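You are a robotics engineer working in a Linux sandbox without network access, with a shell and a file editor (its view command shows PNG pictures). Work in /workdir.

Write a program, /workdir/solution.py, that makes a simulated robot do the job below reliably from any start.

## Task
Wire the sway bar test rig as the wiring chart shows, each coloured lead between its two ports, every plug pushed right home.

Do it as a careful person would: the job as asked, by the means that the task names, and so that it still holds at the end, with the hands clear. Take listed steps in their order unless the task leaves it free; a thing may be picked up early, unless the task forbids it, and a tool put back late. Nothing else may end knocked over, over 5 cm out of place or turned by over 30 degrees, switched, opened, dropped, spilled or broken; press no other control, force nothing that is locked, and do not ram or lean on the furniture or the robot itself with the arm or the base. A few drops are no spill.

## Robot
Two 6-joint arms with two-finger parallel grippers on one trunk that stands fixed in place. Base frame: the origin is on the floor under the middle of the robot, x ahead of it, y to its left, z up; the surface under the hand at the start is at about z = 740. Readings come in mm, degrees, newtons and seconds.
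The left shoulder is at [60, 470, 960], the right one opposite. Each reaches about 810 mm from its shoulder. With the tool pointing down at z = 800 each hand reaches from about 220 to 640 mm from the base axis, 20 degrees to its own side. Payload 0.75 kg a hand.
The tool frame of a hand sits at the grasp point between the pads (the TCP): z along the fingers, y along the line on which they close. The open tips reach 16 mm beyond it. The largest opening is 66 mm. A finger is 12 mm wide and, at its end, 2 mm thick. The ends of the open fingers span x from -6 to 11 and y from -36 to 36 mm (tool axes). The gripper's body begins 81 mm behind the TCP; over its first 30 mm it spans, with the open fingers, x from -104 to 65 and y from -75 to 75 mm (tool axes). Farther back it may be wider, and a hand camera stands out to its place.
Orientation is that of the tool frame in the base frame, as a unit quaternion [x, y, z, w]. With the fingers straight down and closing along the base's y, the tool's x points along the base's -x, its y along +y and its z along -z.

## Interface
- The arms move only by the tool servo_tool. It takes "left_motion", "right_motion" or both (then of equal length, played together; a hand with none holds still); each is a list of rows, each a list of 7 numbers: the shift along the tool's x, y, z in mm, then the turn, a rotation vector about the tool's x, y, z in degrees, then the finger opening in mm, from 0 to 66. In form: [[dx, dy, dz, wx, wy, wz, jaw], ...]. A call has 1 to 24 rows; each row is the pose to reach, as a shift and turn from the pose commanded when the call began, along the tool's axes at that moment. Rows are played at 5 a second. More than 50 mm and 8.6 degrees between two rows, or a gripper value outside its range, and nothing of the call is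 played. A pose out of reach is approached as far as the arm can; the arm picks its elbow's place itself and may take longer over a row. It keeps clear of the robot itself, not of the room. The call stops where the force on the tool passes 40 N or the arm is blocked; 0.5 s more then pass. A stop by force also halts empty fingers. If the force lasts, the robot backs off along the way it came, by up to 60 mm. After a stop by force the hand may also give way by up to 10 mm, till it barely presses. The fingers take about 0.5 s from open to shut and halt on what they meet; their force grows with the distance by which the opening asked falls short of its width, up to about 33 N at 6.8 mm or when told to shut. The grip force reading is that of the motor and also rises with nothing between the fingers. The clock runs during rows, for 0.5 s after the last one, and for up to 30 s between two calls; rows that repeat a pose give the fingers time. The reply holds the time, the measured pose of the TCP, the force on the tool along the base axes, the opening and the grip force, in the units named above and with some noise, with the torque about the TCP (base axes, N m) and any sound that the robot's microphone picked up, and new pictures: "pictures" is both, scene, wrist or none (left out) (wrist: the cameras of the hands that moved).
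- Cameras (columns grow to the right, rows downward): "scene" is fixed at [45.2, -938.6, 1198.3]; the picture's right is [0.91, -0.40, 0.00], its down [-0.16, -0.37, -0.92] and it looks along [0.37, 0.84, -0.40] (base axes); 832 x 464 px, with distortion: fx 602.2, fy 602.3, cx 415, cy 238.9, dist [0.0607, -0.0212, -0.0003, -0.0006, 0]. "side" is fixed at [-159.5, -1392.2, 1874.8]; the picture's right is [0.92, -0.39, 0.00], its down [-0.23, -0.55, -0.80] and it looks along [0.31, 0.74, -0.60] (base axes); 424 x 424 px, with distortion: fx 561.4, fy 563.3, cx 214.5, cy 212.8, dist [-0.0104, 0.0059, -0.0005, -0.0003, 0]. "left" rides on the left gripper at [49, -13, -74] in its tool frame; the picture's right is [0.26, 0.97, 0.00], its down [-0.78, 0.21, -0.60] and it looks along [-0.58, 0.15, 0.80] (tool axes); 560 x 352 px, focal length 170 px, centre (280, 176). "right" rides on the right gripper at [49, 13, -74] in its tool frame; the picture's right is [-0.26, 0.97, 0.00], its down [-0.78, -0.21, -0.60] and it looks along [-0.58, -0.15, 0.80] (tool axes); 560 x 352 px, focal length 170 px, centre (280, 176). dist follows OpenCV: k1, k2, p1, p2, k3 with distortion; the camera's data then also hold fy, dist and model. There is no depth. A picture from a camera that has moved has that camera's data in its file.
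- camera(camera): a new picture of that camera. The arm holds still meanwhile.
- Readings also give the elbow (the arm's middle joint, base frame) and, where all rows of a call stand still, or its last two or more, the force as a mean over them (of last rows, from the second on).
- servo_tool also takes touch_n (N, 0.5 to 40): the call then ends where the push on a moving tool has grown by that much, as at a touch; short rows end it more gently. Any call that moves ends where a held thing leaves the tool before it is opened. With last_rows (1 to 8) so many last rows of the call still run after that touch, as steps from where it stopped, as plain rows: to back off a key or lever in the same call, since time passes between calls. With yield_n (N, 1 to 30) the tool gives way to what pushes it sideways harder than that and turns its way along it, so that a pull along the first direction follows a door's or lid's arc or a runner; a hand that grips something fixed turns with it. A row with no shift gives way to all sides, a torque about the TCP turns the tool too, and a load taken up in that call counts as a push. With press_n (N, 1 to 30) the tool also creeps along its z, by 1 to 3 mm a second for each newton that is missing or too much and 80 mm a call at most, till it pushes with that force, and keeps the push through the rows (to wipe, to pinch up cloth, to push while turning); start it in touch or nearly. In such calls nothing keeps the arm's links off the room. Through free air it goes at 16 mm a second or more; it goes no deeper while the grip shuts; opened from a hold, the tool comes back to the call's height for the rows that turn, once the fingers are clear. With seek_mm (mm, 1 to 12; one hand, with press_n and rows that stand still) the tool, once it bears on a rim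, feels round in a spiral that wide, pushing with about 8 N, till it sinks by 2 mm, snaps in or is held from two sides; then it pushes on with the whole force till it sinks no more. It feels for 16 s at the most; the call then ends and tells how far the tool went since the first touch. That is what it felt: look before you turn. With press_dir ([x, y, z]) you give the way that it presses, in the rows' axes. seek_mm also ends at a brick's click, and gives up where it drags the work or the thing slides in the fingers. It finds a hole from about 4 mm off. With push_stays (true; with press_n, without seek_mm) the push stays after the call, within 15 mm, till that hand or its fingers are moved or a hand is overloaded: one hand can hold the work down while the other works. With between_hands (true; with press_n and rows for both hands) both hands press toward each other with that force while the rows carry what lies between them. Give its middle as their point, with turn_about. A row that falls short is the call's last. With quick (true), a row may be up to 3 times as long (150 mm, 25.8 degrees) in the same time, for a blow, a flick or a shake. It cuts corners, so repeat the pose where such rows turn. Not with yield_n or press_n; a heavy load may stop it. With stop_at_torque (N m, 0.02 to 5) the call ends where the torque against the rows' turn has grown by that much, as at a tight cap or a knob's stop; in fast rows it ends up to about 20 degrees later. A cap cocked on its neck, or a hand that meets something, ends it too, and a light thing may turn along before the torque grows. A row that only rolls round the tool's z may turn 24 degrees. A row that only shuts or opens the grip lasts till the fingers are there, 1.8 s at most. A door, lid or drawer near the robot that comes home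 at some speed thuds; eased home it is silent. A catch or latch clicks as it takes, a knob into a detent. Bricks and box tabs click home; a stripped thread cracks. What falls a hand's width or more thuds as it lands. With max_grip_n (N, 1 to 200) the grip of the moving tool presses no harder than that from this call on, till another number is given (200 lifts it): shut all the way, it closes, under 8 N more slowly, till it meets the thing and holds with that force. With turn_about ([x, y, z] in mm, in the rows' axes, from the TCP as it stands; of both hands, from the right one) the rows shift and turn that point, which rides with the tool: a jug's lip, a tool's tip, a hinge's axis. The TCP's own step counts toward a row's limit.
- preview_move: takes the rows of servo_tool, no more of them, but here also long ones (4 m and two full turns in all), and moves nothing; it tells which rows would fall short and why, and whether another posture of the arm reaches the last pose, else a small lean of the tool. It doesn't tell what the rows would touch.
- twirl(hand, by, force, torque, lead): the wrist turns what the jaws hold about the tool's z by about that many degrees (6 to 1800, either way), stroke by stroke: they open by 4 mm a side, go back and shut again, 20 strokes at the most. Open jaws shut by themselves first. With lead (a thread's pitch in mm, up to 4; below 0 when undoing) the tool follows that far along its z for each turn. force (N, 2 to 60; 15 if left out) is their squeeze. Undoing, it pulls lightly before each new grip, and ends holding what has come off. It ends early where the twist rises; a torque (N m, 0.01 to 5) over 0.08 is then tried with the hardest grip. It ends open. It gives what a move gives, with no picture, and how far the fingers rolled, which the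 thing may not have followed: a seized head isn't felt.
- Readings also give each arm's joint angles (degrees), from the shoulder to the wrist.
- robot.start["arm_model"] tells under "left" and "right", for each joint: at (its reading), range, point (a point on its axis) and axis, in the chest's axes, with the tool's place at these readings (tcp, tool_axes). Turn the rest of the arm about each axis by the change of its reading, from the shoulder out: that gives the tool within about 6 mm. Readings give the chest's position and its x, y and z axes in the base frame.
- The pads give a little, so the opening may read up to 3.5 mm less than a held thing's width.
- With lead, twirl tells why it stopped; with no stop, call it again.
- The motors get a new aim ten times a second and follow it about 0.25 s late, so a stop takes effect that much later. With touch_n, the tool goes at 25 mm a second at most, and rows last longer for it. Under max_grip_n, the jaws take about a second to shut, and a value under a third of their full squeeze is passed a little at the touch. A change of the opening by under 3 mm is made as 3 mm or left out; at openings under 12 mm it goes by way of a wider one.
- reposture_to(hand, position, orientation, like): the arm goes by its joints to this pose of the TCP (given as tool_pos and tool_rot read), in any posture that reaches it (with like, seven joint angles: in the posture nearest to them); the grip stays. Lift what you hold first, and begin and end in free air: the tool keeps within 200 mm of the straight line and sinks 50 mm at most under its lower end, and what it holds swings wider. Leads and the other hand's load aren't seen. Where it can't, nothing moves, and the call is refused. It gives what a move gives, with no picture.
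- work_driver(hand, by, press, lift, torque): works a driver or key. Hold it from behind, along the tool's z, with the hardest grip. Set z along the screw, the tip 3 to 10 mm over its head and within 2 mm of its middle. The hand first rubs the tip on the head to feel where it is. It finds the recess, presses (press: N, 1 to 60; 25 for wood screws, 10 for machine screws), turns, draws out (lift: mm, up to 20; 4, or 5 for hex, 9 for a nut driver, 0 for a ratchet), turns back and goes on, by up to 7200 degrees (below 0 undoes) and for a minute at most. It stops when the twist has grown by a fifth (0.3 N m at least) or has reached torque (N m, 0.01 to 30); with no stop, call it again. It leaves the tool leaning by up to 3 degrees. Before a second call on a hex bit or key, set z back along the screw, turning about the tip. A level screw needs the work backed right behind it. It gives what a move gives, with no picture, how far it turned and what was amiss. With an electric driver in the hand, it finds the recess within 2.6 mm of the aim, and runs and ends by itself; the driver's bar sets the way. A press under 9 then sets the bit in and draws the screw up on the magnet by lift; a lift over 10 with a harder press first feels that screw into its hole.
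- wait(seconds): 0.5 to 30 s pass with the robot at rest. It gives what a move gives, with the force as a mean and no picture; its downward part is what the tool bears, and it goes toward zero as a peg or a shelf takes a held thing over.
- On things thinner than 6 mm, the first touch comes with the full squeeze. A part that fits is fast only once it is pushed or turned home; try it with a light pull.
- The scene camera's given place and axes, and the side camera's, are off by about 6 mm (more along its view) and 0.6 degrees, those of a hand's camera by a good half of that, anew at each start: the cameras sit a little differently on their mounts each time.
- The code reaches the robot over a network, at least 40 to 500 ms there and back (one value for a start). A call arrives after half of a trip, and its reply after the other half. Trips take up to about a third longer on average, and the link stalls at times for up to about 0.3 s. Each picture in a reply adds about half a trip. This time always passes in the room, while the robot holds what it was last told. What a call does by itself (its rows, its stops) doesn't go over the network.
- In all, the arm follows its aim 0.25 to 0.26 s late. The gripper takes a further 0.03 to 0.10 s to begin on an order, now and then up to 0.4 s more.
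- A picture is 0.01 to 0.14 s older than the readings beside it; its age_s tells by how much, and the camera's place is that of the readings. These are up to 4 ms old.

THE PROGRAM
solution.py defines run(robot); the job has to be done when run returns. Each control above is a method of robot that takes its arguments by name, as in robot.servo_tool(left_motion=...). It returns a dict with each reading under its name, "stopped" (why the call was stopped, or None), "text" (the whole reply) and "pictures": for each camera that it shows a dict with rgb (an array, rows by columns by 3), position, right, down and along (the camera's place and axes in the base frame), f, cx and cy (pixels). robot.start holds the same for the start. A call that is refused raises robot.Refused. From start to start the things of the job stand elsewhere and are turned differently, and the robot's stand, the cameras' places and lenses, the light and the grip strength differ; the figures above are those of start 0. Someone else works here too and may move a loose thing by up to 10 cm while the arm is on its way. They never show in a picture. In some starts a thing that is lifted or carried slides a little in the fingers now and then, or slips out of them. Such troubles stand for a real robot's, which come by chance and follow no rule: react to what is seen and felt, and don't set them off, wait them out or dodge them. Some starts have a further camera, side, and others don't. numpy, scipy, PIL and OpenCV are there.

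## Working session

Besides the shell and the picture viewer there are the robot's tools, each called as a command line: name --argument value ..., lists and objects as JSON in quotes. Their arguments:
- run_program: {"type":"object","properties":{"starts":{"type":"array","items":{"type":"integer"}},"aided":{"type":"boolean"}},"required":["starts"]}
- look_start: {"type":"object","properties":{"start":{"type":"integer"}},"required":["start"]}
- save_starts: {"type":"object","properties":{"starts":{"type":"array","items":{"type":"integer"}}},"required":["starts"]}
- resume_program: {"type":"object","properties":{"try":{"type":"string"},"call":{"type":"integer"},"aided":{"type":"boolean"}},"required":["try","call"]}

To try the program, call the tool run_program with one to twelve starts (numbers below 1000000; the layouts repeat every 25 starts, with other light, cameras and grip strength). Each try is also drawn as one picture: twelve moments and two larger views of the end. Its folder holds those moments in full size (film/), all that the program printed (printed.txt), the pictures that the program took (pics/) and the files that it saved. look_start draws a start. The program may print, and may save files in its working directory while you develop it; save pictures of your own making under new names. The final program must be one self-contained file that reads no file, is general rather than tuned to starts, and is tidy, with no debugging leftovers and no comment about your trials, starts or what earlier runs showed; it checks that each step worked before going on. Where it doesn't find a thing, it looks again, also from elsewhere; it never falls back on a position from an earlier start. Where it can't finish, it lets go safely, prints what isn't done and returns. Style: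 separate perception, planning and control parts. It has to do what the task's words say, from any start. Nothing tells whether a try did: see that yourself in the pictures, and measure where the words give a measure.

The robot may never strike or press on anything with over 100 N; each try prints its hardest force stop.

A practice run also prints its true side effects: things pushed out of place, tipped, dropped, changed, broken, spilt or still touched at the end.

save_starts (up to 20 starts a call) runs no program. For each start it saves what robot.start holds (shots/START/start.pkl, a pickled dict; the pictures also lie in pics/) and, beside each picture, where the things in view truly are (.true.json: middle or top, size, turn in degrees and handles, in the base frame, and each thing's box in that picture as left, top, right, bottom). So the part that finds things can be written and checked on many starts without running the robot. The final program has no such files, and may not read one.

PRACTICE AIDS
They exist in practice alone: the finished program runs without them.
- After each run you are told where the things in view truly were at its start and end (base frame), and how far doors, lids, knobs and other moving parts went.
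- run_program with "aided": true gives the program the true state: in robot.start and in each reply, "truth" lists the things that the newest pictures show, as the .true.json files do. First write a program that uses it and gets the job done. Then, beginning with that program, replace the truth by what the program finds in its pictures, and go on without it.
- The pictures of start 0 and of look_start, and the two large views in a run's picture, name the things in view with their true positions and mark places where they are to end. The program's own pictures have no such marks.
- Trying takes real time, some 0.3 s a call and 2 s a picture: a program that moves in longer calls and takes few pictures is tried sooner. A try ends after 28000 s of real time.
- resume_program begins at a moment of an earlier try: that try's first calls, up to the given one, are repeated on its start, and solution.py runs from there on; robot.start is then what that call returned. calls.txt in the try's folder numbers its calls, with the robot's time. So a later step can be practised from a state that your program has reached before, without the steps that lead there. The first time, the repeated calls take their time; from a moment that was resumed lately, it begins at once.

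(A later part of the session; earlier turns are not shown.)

```bash
cd /workdir && cat src/c_plugs.py src/c_wiring.py src/d_plan.py
```

```text
# ======================================================================================
# Perception: leads and plugs
# ======================================================================================

COLOURS = ("red", "yellow", "green", "blue", "white", "black")


def rod(start, start_radius, end, end_radius):
    """The corners of a round piece along x."""
    angles = np.radians(np.arange(0, 360, 30))
    return np.array([[x, radius * np.cos(a), radius * np.sin(a)]
                     for x, radius in ((start, start_radius), (end, end_radius)) for a in angles])


# A plug's frame lies half way between the end of its boot and the tip of its pin, with x along the pin.
PLUG_HALF_WIDTH, PIN_TIP, PIN_LENGTH = 7.0, 28.0, 16.0
PLUG_BODY = np.concatenate([box_corners((-16, 12), (-5.3, 5.3), (-5.3, 5.3)),
                            box_corners((-14.5, 10.5), (-6.8, 6.8), (-5.3, 5.3)),
                            box_corners((-14.5, 10.5), (-5.3, 5.3), (-6.8, 6.8))])
PLUG_BOOT, PLUG_CORD, PLUG_PIN = rod(-28, 2.7, -16, 4.5), rod(-38, 2, -28, 2), rod(12, 2, 27.5, 2)
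PLUG_SPACE = box_corners((-34, 28), (-11, 11), (-10, 11))
AROUND_X, AROUND_Y = np.mgrid[-24:17.0, -24:25.0]


def ramp(value, none, full):
    return np.clip((value - none) / (full - none), 0, 1)


def table_height(rig):
    return rig.p[2] - SOCKET_HEIGHT


def at_socket(rig, socket, depth=PIN_LENGTH, roll=0.0):
    """The pose of a plug whose pin is so deep in a socket."""
    return rig @ Pose(SOCKETS[socket] + (depth - PIN_TIP) * X, turn(roll * X))


def on_bench(points, rig):
    """Whether places lie on the part of the table where leads can be."""
    x, y, _ = np.moveaxis(rig.inverse() @ points, -1, 0)
    return (x > -290) & (x < 110) & (abs(y) < 540)


def behind_rig(points, eye, rig):
    """Whether the rig's boxes hide some places from an eye."""
    points, eye = rig.inverse() @ points, rig.inverse() @ eye
    shares = (RIG_BOUNDS - eye) / (points - eye + 1e-9)[..., None, :]
    enter, leave = shares.min(-2).max(-1), shares.max(-2).min(-1)
    return (enter < leave) & (leave > 0) & (enter < 1)


class View:
    """A picture sorted by colour. `shares` tells for each lead's colour how much of each pixel has it."""

    def __init__(self, picture, rig, solids=()):
        self.picture = picture
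        height, width = picture.rgb.shape[:2]
        pixels = np.mgrid[:height, :width][::-1].reshape(2, -1).T
        ground = picture.on_plane(pixels, table_height(rig) * Z, Z).reshape(height, width, 3)
        ahead = (ground - picture.camera.p) @ picture.camera.R[:, 2] > 0
        self.hidden = picture.covered_by([*picture.fingers(), *solids], 1)
        self.hidden |= ~(ahead & on_bench(ground, rig)) | behind_rig(ground, picture.camera.p, rig)
        self.shares = self._sort(cv2.GaussianBlur(picture.rgb, (0, 0), 0.7), ~self.hidden)
        self.things = np.minimum(sum(self.shares.values()), 1)

    @staticmethod
    def _sort(rgb, shown):
        """Hues are judged against the wood, which cancels the camera's cast and the shadows."""
        hues = rgb[shown] / (rgb[shown][:, 1:2] + 1e-3)
        logs = np.log(rgb / np.median(hues, axis=0) + 4)
        redder, bluer, light = logs[..., 0] - logs[..., 1], logs[..., 2] - logs[..., 1], np.log(rgb.mean(2) + 4)
        wood = shown & (np.hypot(redder, bluer) < 0.07) & (light > np.median(light[shown]) - 0.8)
        weight = wood.astype(np.float32) + 1e-4
        light -= cv2.GaussianBlur(np.where(wood, light, np.median(light[shown])) * weight, (0, 0), 11) / cv2.GaussianBlur(weight, (0, 0), 11)
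        shares = {"red": ramp(redder, 0.15, 0.6),
                  "yellow": ramp(-bluer, 0.15, 0.55) * ramp(abs(redder), 0.35, 0.25),
                  "green": ramp(-redder - 0.5 * bluer, 0.22, 0.6) * ramp(-redder, 0.25, 0.35) * ramp(bluer, 0.35, 0.2),
                  "blue": ramp(bluer, 0.3, 0.6) * ramp(-redder, 0.15, 0.25)}
        plain = 1 - cv2.dilate(np.max(list(shares.values()), axis=0), np.ones((5, 5), np.uint8))
        grey = ramp(0.8 * bluer - 0.45 * redder, 0.04, 0.16)
        shares["white"] = plain * grey * ramp(light, -0.3, -0.1)
        shares["black"] = plain * np.maximum(grey * ramp(light, -0.15, -0.35), ramp(light, -0.6, -1.0))
        return {colour: (share * shown).astype(np.float32) for colour, share in shares.items()}

    def from_above(self, image, xs, ys, height):
        """An image of this view, laid on a level grid; 0 outside of it."""
        grid = np.dstack([*np.meshgrid(xs, ys, indexing="ij"), np.full((len(xs), len(ys)), height)])
        return self.picture.sample(np.float32(image), self.picture.project(grid))


class Outline:
    """Compares a plug's outline, at poses near a given one, with the pixels of its colour in a view."""

    def __init__(self, view, colour, pose, reach=38.0):
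        self.picture = view.picture
        region = self.picture.covered_by([pose @ box_corners((-reach, reach), (-reach / 2, reach / 2), (-12, 12))])
        rows, columns = np.nonzero(region)
        self.scale = self.picture.focal / length(pose.p - self.picture.camera.p)
        self.pixels = np.c_[columns, rows].astype(np.float32)
        self.share = view.shares[colour][region]
        self.weight = ~view.hidden[region] * (1 - np.clip(view.things[region] - self.share, 0, 1))

    def distance(self, pose, parts=(PLUG_BODY, PLUG_BOOT, PLUG_CORD)):
        """How many pixels each pixel lies outside the outline."""
        distances = []
        for part in parts:
            corners = cv2.convexHull(self.picture.project(pose @ part).astype(np.float32))[:, 0]
            normals = unit(np.roll(corners, -1, axis=0) - corners)[:, ::-1] * np.float32([1, -1])
            distances.append((normals @ self.pixels.T - (corners * normals).sum(1)[:, None]).max(0))
        return np.min(distances, axis=0)

    def misfit(self, pose, bleed=0.0):
        """`bleed` is by how many pixels the colour spreads beyond the plug."""
        return self.weight * (ramp(self.distance(pose).astype(float) - bleed, 1.2, -1.2) - self.share)

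    def judge(self, pose):
        """The area (mm2) of the body that shows, and the match: about 1 for a true plug, 0 for none."""
        distance = self.distance(pose) / self.scale
        body = self.weight * (self.distance(pose, [PLUG_BODY]) < -0.5)
        boot = self.weight * (self.distance(pose, [PLUG_BOOT, PLUG_CORD]) < -0.5) * (body == 0)
        rim = self.weight * (distance > 1.5) * (distance < 5)
        body_share, boot_share, rim_share = (part @ self.share / (part.sum() + 3) for part in (body, boot, rim))
        return body.sum() / self.scale ** 2, 0.75 * body_share + 0.25 * boot_share - rim_share


def fit_plug(outlines, pose, spread):
    """Refines a plug's pose. `spread` tells how far it may be off: shifts along and turns about its axes."""
    spread = np.array(spread, float)
    free = np.flatnonzero(spread)

    def moved(values):
        change = np.zeros(6)
        change[free] = values[:-1] - 100
        return pose @ Pose(change[:3], turn(change[3:]))

    def misfit(values):
        misfits = [outline.misfit(moved(values), values[-1] - 100) for outline in outlines]
        return np.concatenate(misfits + [(values - 100) / np.r_[spread[free], 1]])

    return moved(least_squares(misfit, np.full(len(free) + 1, 100.0), diff_step=1e-3, max_nfev=12, xtol=1e-4).x)


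@dataclass
class Plug:
    colour: str
    pose: Pose
    match: float = 1.0
    area: float = 0.0
    clutter: np.ndarray = None

    @property
    def trust(self):
        return self.match * min(self.area / 350, 1) ** 0.5


def clutter_around(view, colour, pose):
    """How much of other things shows on a plug and beside it, at AROUND_X by AROUND_Y in its frame."""
    own = view.picture.covered_by([pose @ part for part in (PLUG_BODY, PLUG_BOOT, PLUG_CORD, PLUG_PIN)], 3)
    others = np.where(own, sum(share for name, share in view.shares.items()
                               if name != colour and {name, colour} != {"white", "black"}), view.things)
    heights = np.where(abs(AROUND_Y) <= PLUG_HALF_WIDTH, PLUG_HALF_WIDTH, -4.0)
    return view.picture.sample(np.float32(others), view.picture.project(pose @ np.dstack([AROUND_X, AROUND_Y, heights])))


def find_plugs(view, colour, rig):
    """The plugs of one colour that lie on the table in a view."""
    camera, height = view.picture.camera.p, table_height(rig) + PLUG_HALF_WIDTH
    reach = 1.6 * (camera[2] - height)
    xs, ys = (np.arange(middle - reach, middle + reach) for middle in camera[:2])
    disc = cv2.getStructuringElement(cv2.MORPH_ELLIPSE, (11, 11)).astype(np.float32)
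    thick = cv2.filter2D(view.from_above(view.shares[colour], xs, ys, height), -1, disc / disc.sum())
    middles = cv2.GaussianBlur(thick, (0, 0), 4) * (thick > 0.6)
    found = []
    for i, j in np.argwhere((middles == ndimage.maximum_filter(middles, 13)) & (middles > 0)):
        middle = np.array([xs[i], ys[j], height])
        if length(middle - camera) > 2 * (camera[2] - height):
            continue
        guesses = [lying(middle, heading) @ Pose(2 * X) for heading in range(0, 360, 15)]
        around = Outline(view, colour, guesses[0], reach=60)
        guess = min(guesses, key=lambda pose: length(around.misfit(pose)))
        for start in (guess, guess @ Pose(-4 * X, turn(180 * Z))):
            pose = fit_plug([Outline(view, colour, start)], start, (10, 10, 0, 0, 0, 30))
            area, match = Outline(view, colour, pose).judge(pose)
            if match > 0.5 and area > 120:
                found.append(Plug(colour, pose, match, area, clutter_around(view, colour, pose)))
    return distinct(found)


def distinct(plugs):
    """The plugs, best first, without those that lie where a better one does."""
    kept = []
    for plug in sorted(plugs, key=lambda plug: -plug.trust):
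        if all(length(plug.pose.p - other.pose.p) > 13 for other in kept):
            kept.append(plug)
    return kept


def find_held(view, colour, pose):
    """The plug between the fingers, which is expected at this pose."""
    for spread in ((2, 0.1, 2, 0, 2, 0.2), (1, 0.3, 1, 0, 1, 0.5)):
        pose = fit_plug([Outline(view, colour, pose)], pose, spread)
    area, match = Outline(view, colour, pose).judge(pose)
    return Plug(colour, pose, match, area)


def find_seated(view, colour, rig, socket):
    """The plug that sticks in a socket, as far as one shows."""
    outline = Outline(view, colour, at_socket(rig, socket, PIN_LENGTH / 2))
    pose = min((at_socket(rig, socket, depth) for depth in range(0, 22, 2)), key=lambda p: length(outline.misfit(p)))
    pose = fit_plug([outline], pose, (5, 0.3, 0, 0, 0, 0.5))
    area, match = outline.judge(pose)
    return Plug(colour, pose, match, area)


def pin_depth(plug_pose, rig):
    """How far the tip of a plug's pin lies behind the rig's face."""
    return (rig.inverse() @ plug_pose @ (PIN_TIP * X))[0]


# ======================================================================================
# Perception: the chart
# ======================================================================================

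# The chart draws the rig's four boxes to scale, with a white dot for each socket and a coloured line below it.
CHART = Pose((170, 0, 130), turn(27 * Y))
CHART_BOXES = ((0, 1), (2, 5), (6, 9), (10, 11))
INK_HUES = {"red": (-0.82, 0.38, 0.44), "yellow": (-0.52, -0.29, 0.81),
            "green": (0.46, -0.81, 0.35), "blue": (0.58, 0.21, -0.79)}


def name_ink(ink):
    """The colour of an ink that takes these shares of red, green and blue from the paper."""
    hue = ink - ink.mean()
    if length(hue) > 0.05:
        return max(INK_HUES, key=lambda colour: hue @ INK_HUES[colour])
    return "black" if ink.mean() > 0.32 else "white"


def draw_boxes(scale):
    """The chart's boxes and dots at so many pixels to a mm of the rig, and the pixels of the dots."""
    def pixel(y, z):
        return np.rint(scale * np.c_[345 - y, 78 - z + 0 * y]).astype(int)

    drawing, dots = np.ones(pixel(-345, -22)[0, ::-1], np.float32), pixel(SOCKET_Y, 0)
    for first, last in CHART_BOXES:
        corners = pixel(SOCKET_Y[first] + 30, 69)[0], pixel(SOCKET_Y[last] - 30, -16)[0]
        cv2.rectangle(drawing, *(corner.tolist() for corner in corners), 0.3 if first else 0.5, -1)
    for dot in dots:
        cv2.circle(drawing, dot.tolist(), round(9 * scale), 1.0, -1)
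    return cv2.GaussianBlur(drawing, (0, 0), 3 * scale), dots


def best_match(image, pattern):
    """How well a pattern matches where it does best, and its corner's pixel there."""
    grain = np.float32(5 * (np.indices(image.shape).sum(0) % 2))  # keeps blank parts from matching anything
    _, score, _, corner = cv2.minMaxLoc(cv2.matchTemplate(image + grain, pattern, cv2.TM_CCOEFF_NORMED))
    return score, np.array(corner)


def read_chart(picture, rig):
    """The colour that the chart gives each socket, or None where the picture leaves a doubt."""
    zs, ys = np.mgrid[220:-120:-1.0, 330:-330:-1.0]
    board = picture.sample(picture.rgb, picture.project(rig @ CHART @ np.dstack([0 * ys, ys, zs])))
    board = cv2.copyMakeBorder(cv2.GaussianBlur(board, (0, 0), 0.8), *[20] * 4, cv2.BORDER_CONSTANT)
    grey = board.mean(2)
    scale = max(np.arange(0.36, 0.75, 0.01), key=lambda scale: best_match(grey, draw_boxes(scale)[0])[0])
    drawing, dots = draw_boxes(scale)
    score, corner = best_match(grey, drawing)
    if score < 0.5 or corner.min() < 8 or (corner + drawing.shape[::-1] > np.array(grey.shape[::-1]) - 15).any():
        return None
    colours = []
    for first, last in CHART_BOXES:
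        top, left, right = round(52 * scale), dots[first, 0] - round(40 * scale), dots[last, 0] + round(40 * scale)
        near = grey[corner[1] + top - 6:corner[1] + len(drawing) + 6, corner[0] + left - 8:corner[0] + right + 8]
        shift = best_match(near, drawing[top:, left:right])[1] - (8, 6)
        for column, row in dots[first:last + 1] + corner + shift + (0, round(25 * scale)):
            strip = board[row - 1:row + 2, column - round(22 * scale):column + round(22 * scale) + 1].mean(0)
            inks = 1 - strip / (np.percentile(strip, 85, axis=0) + 1)
            colours.append(name_ink(max(inks[len(inks) // 2 - 4:len(inks) // 2 + 5], key=np.sum)))
    return colours if sorted(colours) == sorted(2 * COLOURS) else None


# ======================================================================================
# Planning
# ======================================================================================

EASY_POSTURE = np.array([35.0, 25, 90, 0, 65, 35])
COMFORT = np.array([[-70, 120], [-60, 66], [22, 152], [-130, 130], [14, 120], [-165, 165]])
OPEN, PAD_DEPTH, CORD_LENGTH = 66.0, 10.0, 410.0
RIG_SKIN = np.array([[x, y, z] for y in np.arange(-334, 335, 6.0)
                     for x, z in [(0, z) for z in range(-35, 40, 6)] + [(x, 40) for x in range(0, 91, 10)]])
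PLUG_SKIN = np.concatenate([box_corners(range(-16, 13, 4), (-7, 0, 7), (-7, 7)), box_corners(range(-44, -16, 4), (-3, 3), [3])])


def comfortable(joints):
    return ((joints > COMFORT[:, 0]) & (joints < COMFORT[:, 1])).all()


def reaches(calibration, tool):
    """Whether an arm takes a tool pose well clear of its limits."""
    if length(tool @ (-200 * Z) - calibration.kinematics.points[1]) > 630:
        return False
    joints = calibration.joints(tool, EASY_POSTURE)
    return comfortable(joints) and length(calibration.tool(joints).p - tool.p) < 0.5


def clearance(tool, opening, points):
    """About how far the hand stays from some points."""
    local = tool.inverse() @ points
    x, y, z = local.T
    up = 16 - z
    fingers = np.max([-up, abs(x - 2) - np.minimum(6 + 0.36 * up, 28), 0.9 * (abs(y) - opening / 2 - 3 - 0.45 * up)], 0)
    body = np.max([z + 81, abs(x + 20) - 85, abs(y) - 75], 0)
    return np.min([fingers, body, length(local - (49, 0, -74)) - 30])


@dataclass
class Bench:
    """What is known of the work."""

    rig: Pose
    wiring: list = None                          # each socket's colour
    loose: list = field(default_factory=list)    # the plugs on the table
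    filled: set = field(default_factory=set)     # the sockets that hold their plug
    home: set = field(default_factory=set)       # those where it is right home
    failures: Counter = field(default_factory=Counter)

    def obstacles(self, but=None):
        seated = [at_socket(self.rig, socket) @ PLUG_SKIN for socket in self.filled - {but}]
        return np.concatenate([self.rig @ RIG_SKIN, *seated])

    def empty(self, colour):
        return [socket for socket in range(12) if self.wiring[socket] == colour and socket not in self.filled]

    def view(self, picture):
        """A view of the table, without the plugs that stick in the rig."""
        return View(picture, self.rig, [at_socket(self.rig, socket) @ PLUG_SPACE for socket in self.filled])

    def update(self, view):
        """Replaces what was known of the loose plugs in a view by what it shows."""
        picture, loose = view.picture, []
        for colour in filter(self.empty, COLOURS):
            found = find_plugs(view, colour, self.rig)
            for plug in self.loose:
                pixels, offset = picture.project(plug.pose @ PLUG_BODY), picture.camera.p - plug.pose.p
                in_view = length(offset) < 1.4 * offset[2] and picture.shows(pixels, 10).all()
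                if plug.colour == colour and not (in_view and picture.sample(np.float32(view.hidden), pixels[None]).max() == 0):
                    found.append(Plug(colour, plug.pose, 0.98 * plug.match, plug.area, plug.clutter))
            loose += distinct(found)[:len(self.empty(colour))]
        self.loose = distinct(loose)


def plan_look(arm, point, distance=115.0, heading=0.0):
    """A tool pose from which the hand's camera sees a point of the table from high above, or None."""
    for tilt, roll in ((0, 0), (10, 0), (20, 0), (10, 12), (20, 12), (10, 24), (20, 24), (30, 24)):
        axes = hand_pose(point, heading, tilt, -arm.sign * roll)
        tool = axes @ Pose((-8, 0, -distance / -axes.R[2, 2]))
        if reaches(arm.calibration, tool):
            return tool
    return None


@dataclass
class Grip:
    tool: Pose
    opening: float
    cost: float


def grip_pose(plug_pose, rig, tilt, along=-4.0, lift=0.0):
    """The tool pose for a plug's body, with the fingers' ends at least `lift` over the table."""
    tool = plug_pose @ hand_pose(along * X, 0, tilt) @ Pose(-PAD_DEPTH * Z)
    lowest = (tool @ box_corners((-3, 8), (-8, 8), [16]))[:, 2].min()
    return tool.shifted(max(0, table_height(rig) + lift - lowest) * Z)


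def plan_grip(arm, plug, bench):
    """The best grip on a loose plug, or None. Where a cord lies beside it, the fingers stay over that cord."""
    choices = []
    for along, opening in itertools.product((-4, -7, -1, -10, 2), (26, 20)):
        level = abs(AROUND_X - along) <= 8
        on_top = plug.clutter[level & (abs(AROUND_Y) <= 5)].mean()
        beside = plug.clutter[level & (abs(AROUND_Y) > 8) & (abs(AROUND_Y) <= opening / 2 + 3)].mean()
        cost = 10 * on_top + 4 * beside + 0.03 * abs(along + 4) + 0.1 * (opening < 26)
        choices.append((cost, along, opening, 4.0 * (beside > 0.08)))
    obstacles = bench.obstacles()
    for tilt in (20, 10, 30, 0):
        if reaches(arm.calibration, grip_pose(plug.pose, bench.rig, tilt).shifted(10 * Z)):
            for cost, along, opening, lift in sorted(choices):
                tool = grip_pose(plug.pose, bench.rig, tilt, along, lift)
                if min(clearance(tool.shifted(up * Z), opening, obstacles) for up in (0, 15, 30)) > 1.5:
                    return Grip(tool, opening, cost)
    return None


def plan_roll(arm, socket, held, rig):
    """The least roll about its pin with which an arm brings a held plug home in a socket, or None."""
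    for roll in -arm.sign * np.array([0, 8, 16, 22, 28]):
        if reaches(arm.calibration, at_socket(rig, socket, PIN_LENGTH + 8, roll) @ held.inverse()):
            return roll
    return None


def cord_path(one, other):
    """About where the cord between two plugs comes to lie, seen from above."""
    t = np.linspace(0, 1, 40)[:, None]
    for bend in range(20, 320, 15):
        a, b, c, d = one @ (-PIN_TIP * X), one @ (-(PIN_TIP + bend) * X), other @ (-(PIN_TIP + bend) * X), other @ (-PIN_TIP * X)
        path = (1 - t) ** 3 * a + 3 * t * (1 - t) * ((1 - t) * b + t * c) + t ** 3 * d
        if length(np.diff(path, axis=0)).sum() > CORD_LENGTH:
            break
    return path[:, :2]


def hindrance(plug, socket, bench):
    """How much a plug in a socket would get in the way of the loose ones, or drag its twin along."""
    seated = at_socket(bench.rig, socket)
    others = [other for other in bench.loose if other is not plug]
    twins = [other.pose for other in others if other.colour == plug.colour]
    cost = sum(length(twin.p - seated.p) for twin in twins) / 250
    twins += [at_socket(bench.rig, other) for other in bench.filled if bench.wiring[other] == plug.colour]
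    path = cord_path(seated, twins[0]) if twins else (seated @ np.outer(np.arange(-150, -20, 10), X))[:, :2]
    for other in others:
        cost += 4 * np.exp(-(length(other.pose.p - seated @ (-15 * X) + 28 * Z) / 45) ** 4)
        if other.colour != plug.colour:
            cost += np.exp(-(length(path - other.pose.p[:2]).min() / 25) ** 2)
    return cost


@dataclass
class Move:
    """An arm takes a plug to a socket; where it does not reach that, it lays the plug out for the other arm."""

    arm: object
    plug: Plug
    socket: int
    direct: bool
    cost: float


def plan_move(arms, bench, busy):
    """The move that is the surest and hinders the later ones least, or None."""
    moves, rolls = [], {}
    usual = hand_pose(-4 * X) @ Pose(-PAD_DEPTH * Z)
    for arm, plug in itertools.product(arms, bench.loose):
        grip = plan_grip(arm, plug, bench)
        for socket in bench.empty(plug.colour) if grip else ():
            if (arm, socket) not in rolls:
                rolls[arm, socket] = plan_roll(arm, socket, usual.inverse(), bench.rig)
            roll = rolls[arm, socket]
            cost = grip.cost + hindrance(plug, socket, bench) + (3 if roll is None else abs(roll) / 40)
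            cost += 0.2 * (arm is not busy) + 0.5 * bench.failures[plug.colour] + 3 * (1 - plug.trust)
            moves.append(Move(arm, plug, socket, roll is not None, cost))
    return min(moves, key=lambda move: move.cost, default=None)


def plan_spot(arm, taker, held, bench, view, near):
    """Where an arm lays a held plug on bare table so that `taker` can grip it: the tool's pose, or None."""
    xs, ys = np.arange(-70, 71.0, 2) + near[0], np.arange(-110, 111.0, 2) + near[1]
    busy = 1 - view.from_above(~view.hidden * (1 - view.things), xs, ys, table_height(bench.rig) + 2)
    cost = 6 * cv2.GaussianBlur(busy, (0, 0), sigmaX=5, sigmaY=7)
    spots = sorted((cost[i, j] + np.hypot(xs[i] - near[0], ys[j] - near[1]) / 300, xs[i], ys[j])
                   for i in range(0, len(xs), 5) for j in range(0, len(ys), 5))
    obstacles = bench.obstacles()
    for _, x, y in spots:
        pose = lying((x, y, table_height(bench.rig) + PLUG_HALF_WIDTH), 0)
        if all(reaches(taker.calibration, grip_pose(pose, bench.rig, 20).shifted(y * Y)) for y in (-25, 25)):
            for roll in (0, 10, 20):
                tool = (pose @ Pose((1 + roll / 5) * Z, turn(-arm.sign * roll * X))) @ held.inverse()
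                if reaches(arm.calibration, tool) and clearance(tool, 30, obstacles) > 8:
                    return tool
    return None
```

```bash
cd /workdir && cat src/e_arm.py src/f_job.py src/dbg.py
```

```text
# ======================================================================================
# Control
# ======================================================================================

JOINT_STIFFNESS = np.array([1.45, 5.5, 4.1, 1.27, 2.4, 0.25])  # N m for each degree
LEAST_JOINT_STEP = np.array([0.02, 0.02, 0.02, 0.15, 0.05, 0.15])
PUSH_FORCES = (5, 8, 11, 14, 17, 20, 23, 26, 29, 32)


class Setback(Exception):
    """A step did not work out; the job looks again and goes on from what it finds."""


class Arm:
    """Moves one tool to true poses, in spite of its soft joints and their friction."""

    def __init__(self, robot, side):
        start = robot.start
        self.robot, self.side, self.sign = robot, side, SIDES[side]
        chest = Pose(start["chest position"], np.transpose(start["chest axes"]))
        self.kinematics = Kinematics(start["arm_model"][side], chest)
        self.calibration = Calibration(self.kinematics)
        # How far each joint's command has to lead it, going down (first row) and going up.
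        self.lead = np.array([[-0.15, -1.1, -0.45, -0.2, -0.3, -0.2], [0.15, 0.35, 0.45, 0.2, 0.1, 0.2]])
        self._read(start)
        self.command, self.jaw, self.snapped = self.joints, OPEN, False

    def _read(self, reply):
        side = self.side
        self.reading = Pose(reply[side + "_tool_pos"], Rotation.from_quat(reply[side + "_tool_rot"]).as_matrix())
        self.joints = self.kinematics.inverse(self.reading, np.array(reply[side + "_joint angles"])[REAL_JOINTS])
        self.gap, self.pictures = reply[side + "_finger_gap"], reply.get("pictures")

    @property
    def tool(self):
        return self.calibration.tool(self.joints)

    @property
    def holds(self):
        return self.jaw == 0 and self.gap > 2

    def _play(self, commands, stride=40.0, hold=0, **options):
        """Leads the joints' command through the given ones. Tells whether it got through unstopped."""
        path, forward = [self.command], self.kinematics.forward
        for goal in commands:
            last = path[-1]
            change = forward(last).inverse() @ forward(goal)
            count = int(max(length(change.p) / stride, length(turn_vector(change.R)) / 6.5, abs(goal - last).max() / 12)) + 1
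            path += list(np.linspace(last, goal, count + 1)[1:])
        path = path[1:] + path[-1:] * hold
        for first in range(0, len(path), 24):
            part, origin = path[first:first + 24], forward(self.command).inverse()
            rows = [[*row.p, *turn_vector(row.R), self.jaw] for row in (origin @ forward(joints) for joints in part)]
            reply = self.robot.servo_tool(**{self.side + "_motion": np.array(rows).tolist()}, **options)
            self._read(reply)
            self.snapped |= "snap" in reply["text"]
            if reply["stopped"] or "out of reach" in reply["text"]:
                dbg("STOP", reply["stopped"], [k + str(v) for k, v in reply.items() if "out of reach" in k])
                if not reply["stopped"]:
                    self._reset_command()
                self.command = self.joints
                return False
            self.command = part[-1]
        return True

    def _reset_command(self):
        """Makes the pose that is read the commanded one."""
        reading = self.reading
        self.robot.reposture_to(hand=self.side, position=reading.p.tolist(), like=np.insert(self.joints, 2, 0).tolist(),
                                orientation=Rotation.from_matrix(reading.R).as_quat().tolist())

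    def _aim(self, goal, start):
        """The joint command that makes the joints go from `start` to `goal` and stay there."""
        return goal + self.lead[(goal > start).astype(int), range(6)]

    def travel(self, *poses, stride=40.0):
        """Goes through some poses in free air: straight, except where that would strain the arm."""
        path, last = [self.joints], self.tool
        for pose in poses:
            count = int(length(pose.p - last.p) / (2.8 * stride)) + 1
            for share in np.linspace(0, 1, count + 1)[1:]:
                joints = self.calibration.joints(last.toward(pose, share), EASY_POSTURE)
                if comfortable(joints) or (share == 1 and pose is poses[-1]):
                    path.append(joints)
            last = pose
        if not self._play([self._aim(goal, start) for start, goal in zip(path, path[1:])], stride, hold=1):
            raise Setback("the arm was stopped on its way")

    def step(self, pose, learn=True):
        """Makes a short, exact move, and learns from it how much lead the joints need here."""
        goal = self.calibration.joints(pose, self.joints)
        moving = abs(goal - self.joints) > LEAST_JOINT_STEP
        which = (goal > self.joints).astype(int), np.arange(6)
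        if not self._play([np.where(moving, self._aim(goal, self.joints), self.command)], stride=15):
            raise Setback("the arm met something")
        if learn:
            self.lead[which] += 0.7 * moving * np.clip(self.command - self.joints - self.lead[which], -0.6, 0.6)

    def push(self, pose, force, place):
        """Bears at a pose on what it touches, with the joints wound up for this force at this place."""
        wind = self.kinematics.torques(self.joints, force, place) / JOINT_STIFFNESS
        return self._play([self.calibration.joints(pose, self.joints) + self.lead.mean(0) + wind], stride=8, hold=2)

    def relax(self):
        self._play([self.joints + self.lead.mean(0)], stride=20)

    def set_jaw(self, opening):
        self.jaw = opening
        self._play([self.command], hold=2)

    def look(self):
        self._play([self.command], pictures="wrist")
        return self.calibration.place(Picture(self.pictures[self.side], self.reading, self.joints, self.gap))


def close_on(arm, tool, opening):
    """Lowers the fingers round a plug and shuts them. Tells whether they hold it, and nothing else, by its sides."""
    arm.jaw = opening
    arm.travel(tool.shifted(16 * Z), stride=20)
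    for height in (8, 3, 0):
        arm.step(tool.shifted(height * Z), learn=height > 5)
    dbg("  down err", (tool.inverse() @ arm.tool).p, (arm.tool.p - tool.p)[2])
    if arm.tool.p[2] > tool.p[2] + 6:
        return False
    arm.set_jaw(0)
    dbg("  gap", arm.gap)
    return 12.0 < arm.gap < 14.3


def let_go(arm, opening=22.0):
    """Opens the fingers and draws them off what they held."""
    arm.relax()
    arm.set_jaw(opening)
    away = arm.tool @ Pose(-30 * Z)
    arm.travel(away, away.shifted(40 * Z), stride=20)


def held_pose(tool, plug_pose):
    """A plug's pose in the frame of the tool whose fingers have squared it up."""
    held = tool.inverse() @ plug_pose
    along, across = unit(held.R[:, 0] * [1, 0, 1]), np.sign(held.R[1, 1]) * Y
    return Pose(held.p * [1, 0, 1], np.c_[along, across, np.cross(along, across)])


def bring_in(arm, mouth, held):
    """Brings a held plug's pin to a socket and feels for it. `mouth` is the plug's pose at the first touch."""
    def tool_at(depth):
        return mouth @ Pose(depth * X) @ held.inverse()

    arm.travel(tool_at(-24), stride=20)
    for depth in (-16, -10, -6, -3, -1):
        arm.step(tool_at(depth), learn=-16 < depth < -2)
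    for depth in (1, 3, 5):
        arm.step(tool_at(depth), learn=False)
        tip = mouth.inverse() @ arm.tool @ held @ (PIN_TIP * X) - PIN_TIP * X
        dbg("  creep", depth, tip)
        if depth - tip[0] > 1.2:
            break


def push_home(arm, mouth, held):
    """Pushes a held plug ever harder along its pin, till it snaps in. Returns how deep it went."""
    def tip():
        return mouth.inverse() @ arm.tool @ held @ (PIN_TIP * X) - PIN_TIP * X

    arm.snapped = False
    for force in PUSH_FORCES:
        goal = mouth @ Pose(tip() + X)
        went_on = arm.push(goal @ held.inverse(), force * mouth.R[:, 0], goal @ (PIN_TIP * X))
        depth, aside = tip()[0], length(tip()[1:])
        dbg("  push", force, tip(), "SNAP" * arm.snapped)
        if arm.snapped or not went_on or aside > 5 or (depth < 4 and force >= 17):
            break
    arm.relax()
    return depth


# ======================================================================================
# The job
# ======================================================================================

RIG_GUESS = lying((545, -100, 775), 0)
FAR_LOOKS = ((400, 60, 900, 0, 50), (390, 130, 900, -5, 45), (400, 0, 890, -10, 50))
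NEAR_LOOKS = ((1.0, 65, 850, -15, 45, 0), (1.0, 70, 805, 15, 20, 0), (0.8, 65, 860, 0, 45, 20), (0.4, 65, 830, 15, 20, 0),
              (0.2, 70, 830, -30, 5, 0), (0.1, 80, 820, 0, 25, -20), (0.0, 65, 860, -15, 45, 0))
CHART_LOOKS = ((0, -30, 290, 62), (-40, 30, 280, 60), (-40, -100, 280, 60), (-80, -30, 250, 60), (-110, -30, 190, 60))


class Job:
    def __init__(self, robot):
        self.arms = [Arm(robot, side) for side in SIDES]
        self.bench, self.busy, self.hand = Bench(RIG_GUESS), None, None

    def other(self, arm):
        return self.arms[1 - self.arms.index(arm)]

    def park(self, arm):
        tool = arm.tool
        arm.jaw = OPEN
        arm.travel(tool.shifted(max(0, 880 - tool.p[2]) * Z), hand_pose((330, 380 * arm.sign, 980), tilt=10))

    def use(self, arm):
        """Clears the table for an arm."""
        if self.busy not in (arm, None):
            self.park(self.busy)
        self.busy = arm

    def look_from(self, arm, place, heading, tilt, roll=0):
        """Takes a picture with the fingers tilted as far toward `tilt` as the arm allows."""
        for less in (0, 8, 16, 24):
            tool = hand_pose(place, heading, tilt - less, roll)
            if reaches(arm.calibration, tool):
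                self.use(arm)
                arm.travel(tool)
                return [arm.look()]
        dbg("unreachable look", arm.side, place)
        return []

    def fit_rig(self, pictures, edges, by_pattern):
        """Fits the rig and the arms to the rings in the pictures. Returns how many each arm has seen."""
        sightings, rig = [], self.bench.rig
        for arm in self.arms:
            for picture in map(arm.calibration.place, pictures[arm]):
                rings = find_rings(picture, rig)
                named = name_rings_by_pattern(picture, rings, rig) if by_pattern else name_rings_by_place(picture, rings, rig, 12)
                sightings += [(arm.side, picture, named)] * bool(named)
        fitted, self.bench.rig = adjust({arm.side: arm.calibration for arm in self.arms}, rig, sightings, edges)
        for arm in self.arms:
            arm.calibration = fitted[arm.side]
        dbg("rings", [(side[0], len(named)) for side, _, named in sightings], self.bench.rig.p, self.bench.rig.heading)
        return [sum(len(named) for side, _, named in sightings if side == arm.side) for arm in self.arms]

    def calibrate(self):
        """Finds the rig, and learns from its rings where each arm's tool and camera truly are."""
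        for arm in self.arms:
            self.park(arm)
        pictures = {arm: [] for arm in self.arms}
        for arm in self.arms:
            for x, y, z, heading, tilt in FAR_LOOKS:
                pictures[arm] += self.look_from(arm, (x, y * arm.sign, z), heading * arm.sign, tilt)
        self.fit_rig(pictures, {}, by_pattern=True)
        rig = self.bench.rig
        for arm in self.arms[::-1]:
            inner, outer = 30 * arm.sign, (rig @ SOCKETS[0 if arm.sign > 0 else 11])[1]
            for share, back, z, heading, tilt, roll in NEAR_LOOKS:
                place = (rig.p[0] - back, inner + share * (outer - inner), z)
                pictures[arm] += self.look_from(arm, place, heading * arm.sign, tilt, roll * arm.sign)
        edges = {arm.side: (pictures[arm][0], find_finger_edges(pictures[arm])) for arm in self.arms}
        self.fit_rig(pictures, edges, by_pattern=False)
        self.fit_rig(pictures, edges, by_pattern=False)
        dbg_cal(self)

    def read_chart(self):
        rig = self.bench.rig
        arm = self.arms[int(rig.p[1] < 0)]
        for *place, tilt in CHART_LOOKS:
            for picture in self.look_from(arm, rig @ place, 0, tilt):
                self.bench.wiring = read_chart(picture, rig)
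            if self.bench.wiring:
                return
        raise Setback("the chart could not be read")

    def look_at(self, arm, point, distance=115.0, heading=0.0):
        """A picture of a point of the table from above, or None where the arm can't get one."""
        tool = plan_look(arm, np.r_[point[:2], table_height(self.bench.rig)], distance, heading)
        if tool is None:
            return None
        self.use(arm)
        arm.jaw = OPEN
        arm.travel(arm.tool.shifted(max(0, 850 - arm.tool.p[2]) * Z), tool)
        return arm.look()

    def survey(self):
        """Looks the table over for the loose plugs."""
        bench = self.bench
        bench.loose = []
        for row, y in enumerate((-330, -150, 20, 170, 340)[::1 if self.busy.sign < 0 else -1]):
            for x in (-160, -70)[::(-1) ** row]:
                point = bench.rig @ (x, y, 0)
                picture = self.look_at(self.arms[int(point[1] < 0)], point, 130)
                if picture:
                    bench.update(bench.view(picture))
        dbg("survey", [(p.colour, p.pose.p[:2].round(), round(p.pose.heading), round(p.trust, 2)) for p in bench.loose])

    def find_again(self, arm, plug):
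        """Looks at a loose plug from right above it, since it may have moved."""
        for _ in range(3):
            picture = self.look_at(arm, plug.pose.p)
            if picture is None:
                break
            self.bench.update(self.bench.view(picture))
            found = [other for other in self.bench.loose if other.colour == plug.colour]
            if not found:
                break
            plug, before = min(found, key=lambda other: length(other.pose.p - plug.pose.p)), plug
            if length(plug.pose.p - before.pose.p) < 25:
                return plug
        raise Setback(f"the {plug.colour} plug was not found again")

    def pick(self, arm, plug):
        """Takes a loose plug up. Returns its pose in the tool's frame."""
        bench = self.bench
        plug = self.find_again(arm, plug)
        grip = plan_grip(arm, plug, bench)
        if grip is None:
            raise Setback(f"the {plug.colour} plug is out of reach")
        arm.jaw = 30
        arm.travel(grip.tool.shifted(80 * Z), grip.tool.shifted(38 * Z))
        found = [other for other in find_plugs(bench.view(arm.look()), plug.colour, bench.rig)
                 if length(other.pose.p - plug.pose.p) < 12]
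        grip = plan_grip(arm, found[0], bench) if found else None
        if grip is None:
            raise Setback(f"the {plug.colour} plug has moved")
        dbg("  plug", found[0].pose.p, found[0].pose.heading, "moved", (plug.pose.inverse() @ found[0].pose).p, found[0].trust,
            "grip", (found[0].pose.inverse() @ grip.tool).p, grip.opening, grip.cost)
        if not close_on(arm, grip.tool, grip.opening):
            let_go(arm, grip.opening)
            raise Setback(f"the {plug.colour} plug was not gripped well")
        bench.loose = [other for other in bench.loose if other is not plug]
        self.hand = plug.colour, held_pose(arm.tool, found[0].pose)
        return self.hand[1]

    def carry(self, arm, tool):
        """Carries a held plug over the others, and clear of those in the rig."""
        rig, start = self.bench.rig, arm.tool
        height, back = rig.p[2] + 50, rig.p[0] - 110
        arm.travel(start.shifted(max(0, rig.p[2] + 25 - start.p[2]) * Z), Pose((min(start.p[0], back), start.p[1], height), start.R),
                   Pose((min(tool.p[0], back), tool.p[1], height), tool.R), tool, stride=30)

    def lay_down(self, arm, taker, near, view):
        colour, held = self.hand
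        tool = plan_spot(arm, taker, held, self.bench, view, near)
        if tool is None:
            raise Setback("no room to lay a plug down")
        self.carry(arm, tool.shifted(25 * Z))
        for height in (10, 4, 0):
            arm.step(tool.shifted(height * Z), learn=height > 5)
        pose, self.hand = arm.tool @ held, None
        let_go(arm, 26)
        self.find_again(arm, Plug(colour, pose))

    def insert(self, arm, socket):
        bench, (colour, held) = self.bench, self.hand
        roll = plan_roll(arm, socket, held, bench.rig)
        if roll is None:
            raise Setback("the socket is out of reach")
        mouth = at_socket(bench.rig, socket, 0, roll)
        self.carry(arm, (mouth @ Pose(-70 * X) @ held.inverse()).shifted(15 * Z))
        seen = find_held(bench.view(arm.look()), colour, arm.tool @ held)
        change = (arm.tool @ held).inverse() @ seen.pose
        dbg("  held", change.p, turn_vector(change.R), "tip", change @ (PIN_TIP * X) - PIN_TIP * X, seen.match, seen.area, "roll", roll)
        if length(change.p) > 5 or seen.match < 0.5:
            raise Setback("the plug has slid in the fingers")
        bring_in(arm, mouth, held)
        depth = push_home(arm, mouth, held)
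        if depth < 7:
            arm.travel(mouth @ Pose(-30 * X) @ held.inverse(), stride=10)
            raise Setback("the pin missed the socket")
        self.hand = None
        self.leave(arm, socket)

    def leave(self, arm, socket):
        """Lets go of a plug in a socket, and sees how deep it sticks."""
        bench, snapped = self.bench, arm.snapped
        let_go(arm)
        depth = self.seen_depth(arm, socket)
        if depth is not None:
            bench.filled.add(socket)
            if snapped:
                bench.home.add(socket)

    def seen_depth(self, arm, socket):
        rig = self.bench.rig
        picture = self.look_at(arm, at_socket(rig, socket).p - 10 * X) or arm.look()
        plug = find_seated(View(picture, rig), self.bench.wiring[socket], rig, socket)
        dbg("  seated", socket, pin_depth(plug.pose, rig), (at_socket(rig, socket).inverse() @ plug.pose).p, plug.match, plug.area)
        return pin_depth(plug.pose, rig) if plug.match > 0.5 else None

    def press_again(self, socket):
        """Grips a plug anew that sticks in its socket, and pushes it home."""
        bench = self.bench
        held = (hand_pose(-4 * X) @ Pose(-PAD_DEPTH * Z)).inverse()
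        rolls = {arm: plan_roll(arm, socket, held, bench.rig) for arm in self.arms}
        arm = min((arm for arm in self.arms if rolls[arm] is not None), key=lambda arm: abs(rolls[arm]))
        depth = self.seen_depth(arm, socket)
        bench.failures[socket] += 1
        if depth is None:
            bench.filled.discard(socket)
            return
        mouth = at_socket(bench.rig, socket, 0, rolls[arm])
        tool = mouth @ Pose(depth * X) @ held.inverse()
        arm.jaw = 24
        arm.travel(tool.shifted(50 * Z))
        close_on(arm, tool, 24)
        push_home(arm, mouth, held_pose(arm.tool, mouth @ Pose(depth * X)))
        self.leave(arm, socket)

    def next_step(self):
        bench = self.bench
        for socket in bench.filled - bench.home:
            if bench.failures[socket] < 3:
                return self.press_again(socket)
        move = plan_move(self.arms, bench, self.busy)
        if move is None:
            return self.survey()
        arm = move.arm
        dbg("MOVE", arm.side, move.plug.colour, move.plug.pose.p, move.socket, move.direct, move.cost)
        bench.failures[move.plug.colour] += 1
        if move.direct:
            self.pick(arm, move.plug)
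            self.insert(arm, move.socket)
        else:
            near = np.array([bench.rig.p[0] - 130, -40 * arm.sign])
            view = bench.view(self.look_at(arm, near * [1, 0]))
            self.pick(arm, move.plug)
            self.lay_down(arm, self.other(arm), near, view)
        bench.failures[move.plug.colour] -= 1

    def recover(self):
        """Frees the busy hand, laying down what it holds."""
        arm = self.busy
        if self.hand and arm.holds:
            near = np.array([self.bench.rig.p[0] - 130, arm.tool.p[1]])
            arm.travel(Pose((near[0], near[1], 840), arm.tool.R), stride=25)
            self.lay_down(arm, arm, near - (40, 0), self.bench.view(arm.look()))
        elif arm.jaw == 0:
            let_go(arm)
        self.hand = None

    def run(self):
        self.calibrate()
        self.read_chart()
        self.survey()
        for _ in range(26):
            if len(self.bench.filled) == 12 and all(self.bench.failures[s] >= 3 for s in self.bench.filled - self.bench.home):
                break
            try:
                self.next_step()
            except Setback as setback:
                dbg("SETBACK", setback)
                try:
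                    self.recover()
                except Setback as setback:
                    dbg("SETBACK2", setback)
                    self.hand = None
                    let_go(self.busy)
        self.park(self.busy)
        print("home", sorted(self.bench.home), "filled", sorted(self.bench.filled - self.bench.home))


def run(robot):
    Job(robot).run()


# ---- dev only
import pickle as _pickle, time as _time, traceback as _tb
np.set_printoptions(suppress=True, precision=1, linewidth=250, legacy='1.25')
_LINES = []
def dbg(*a):
    f = lambda v: '%.2f' % v if isinstance(v, (float, np.floating)) else str(v)
    _LINES.append('%d ' % (len(SPY.log) - 1) + ' '.join(map(f, a)))
def dbg_cal(job):
    _pickle.dump((job.bench.rig.p, job.bench.rig.heading, {a.side: a.calibration.values for a in job.arms}), open('cal.pkl', 'wb'))
class _Spy:
    def __init__(s, robot): s.r = robot; s.start = robot.start; s.Refused = robot.Refused; s.log = [('start', {}, s.strip(robot.start))]
    def strip(s, rep): return dict(rep, pictures={k: {a: b for a, b in v.items() if a != 'rgb'} for k, v in (rep.get('pictures') or {}).items()})
    def __getattr__(s, name):
        def f(**kw):
            rep = getattr(s.r, name)(**kw); s.log.append((name, kw, s.strip(rep))); return rep
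        return f
_run = run
def run(robot):
    spy = _Spy(robot); globals()['SPY'] = spy; t = _time.time()
    try: _run(spy)
    except Exception: _LINES.append(_tb.format_exc()); print('CRASH', _tb.format_exc()[-200:])
    finally:
        open('dbg.txt', 'w').write('\n'.join(_LINES) + '\n')
        _pickle.dump(spy.log, open('log.pkl', 'wb')); print('calls', len(spy.log), 'clock', spy.log[-1][2].get('clock'), 'real', round(_time.time() - t), 'setbacks', sum('SETBACK' in l for l in _LINES))
```

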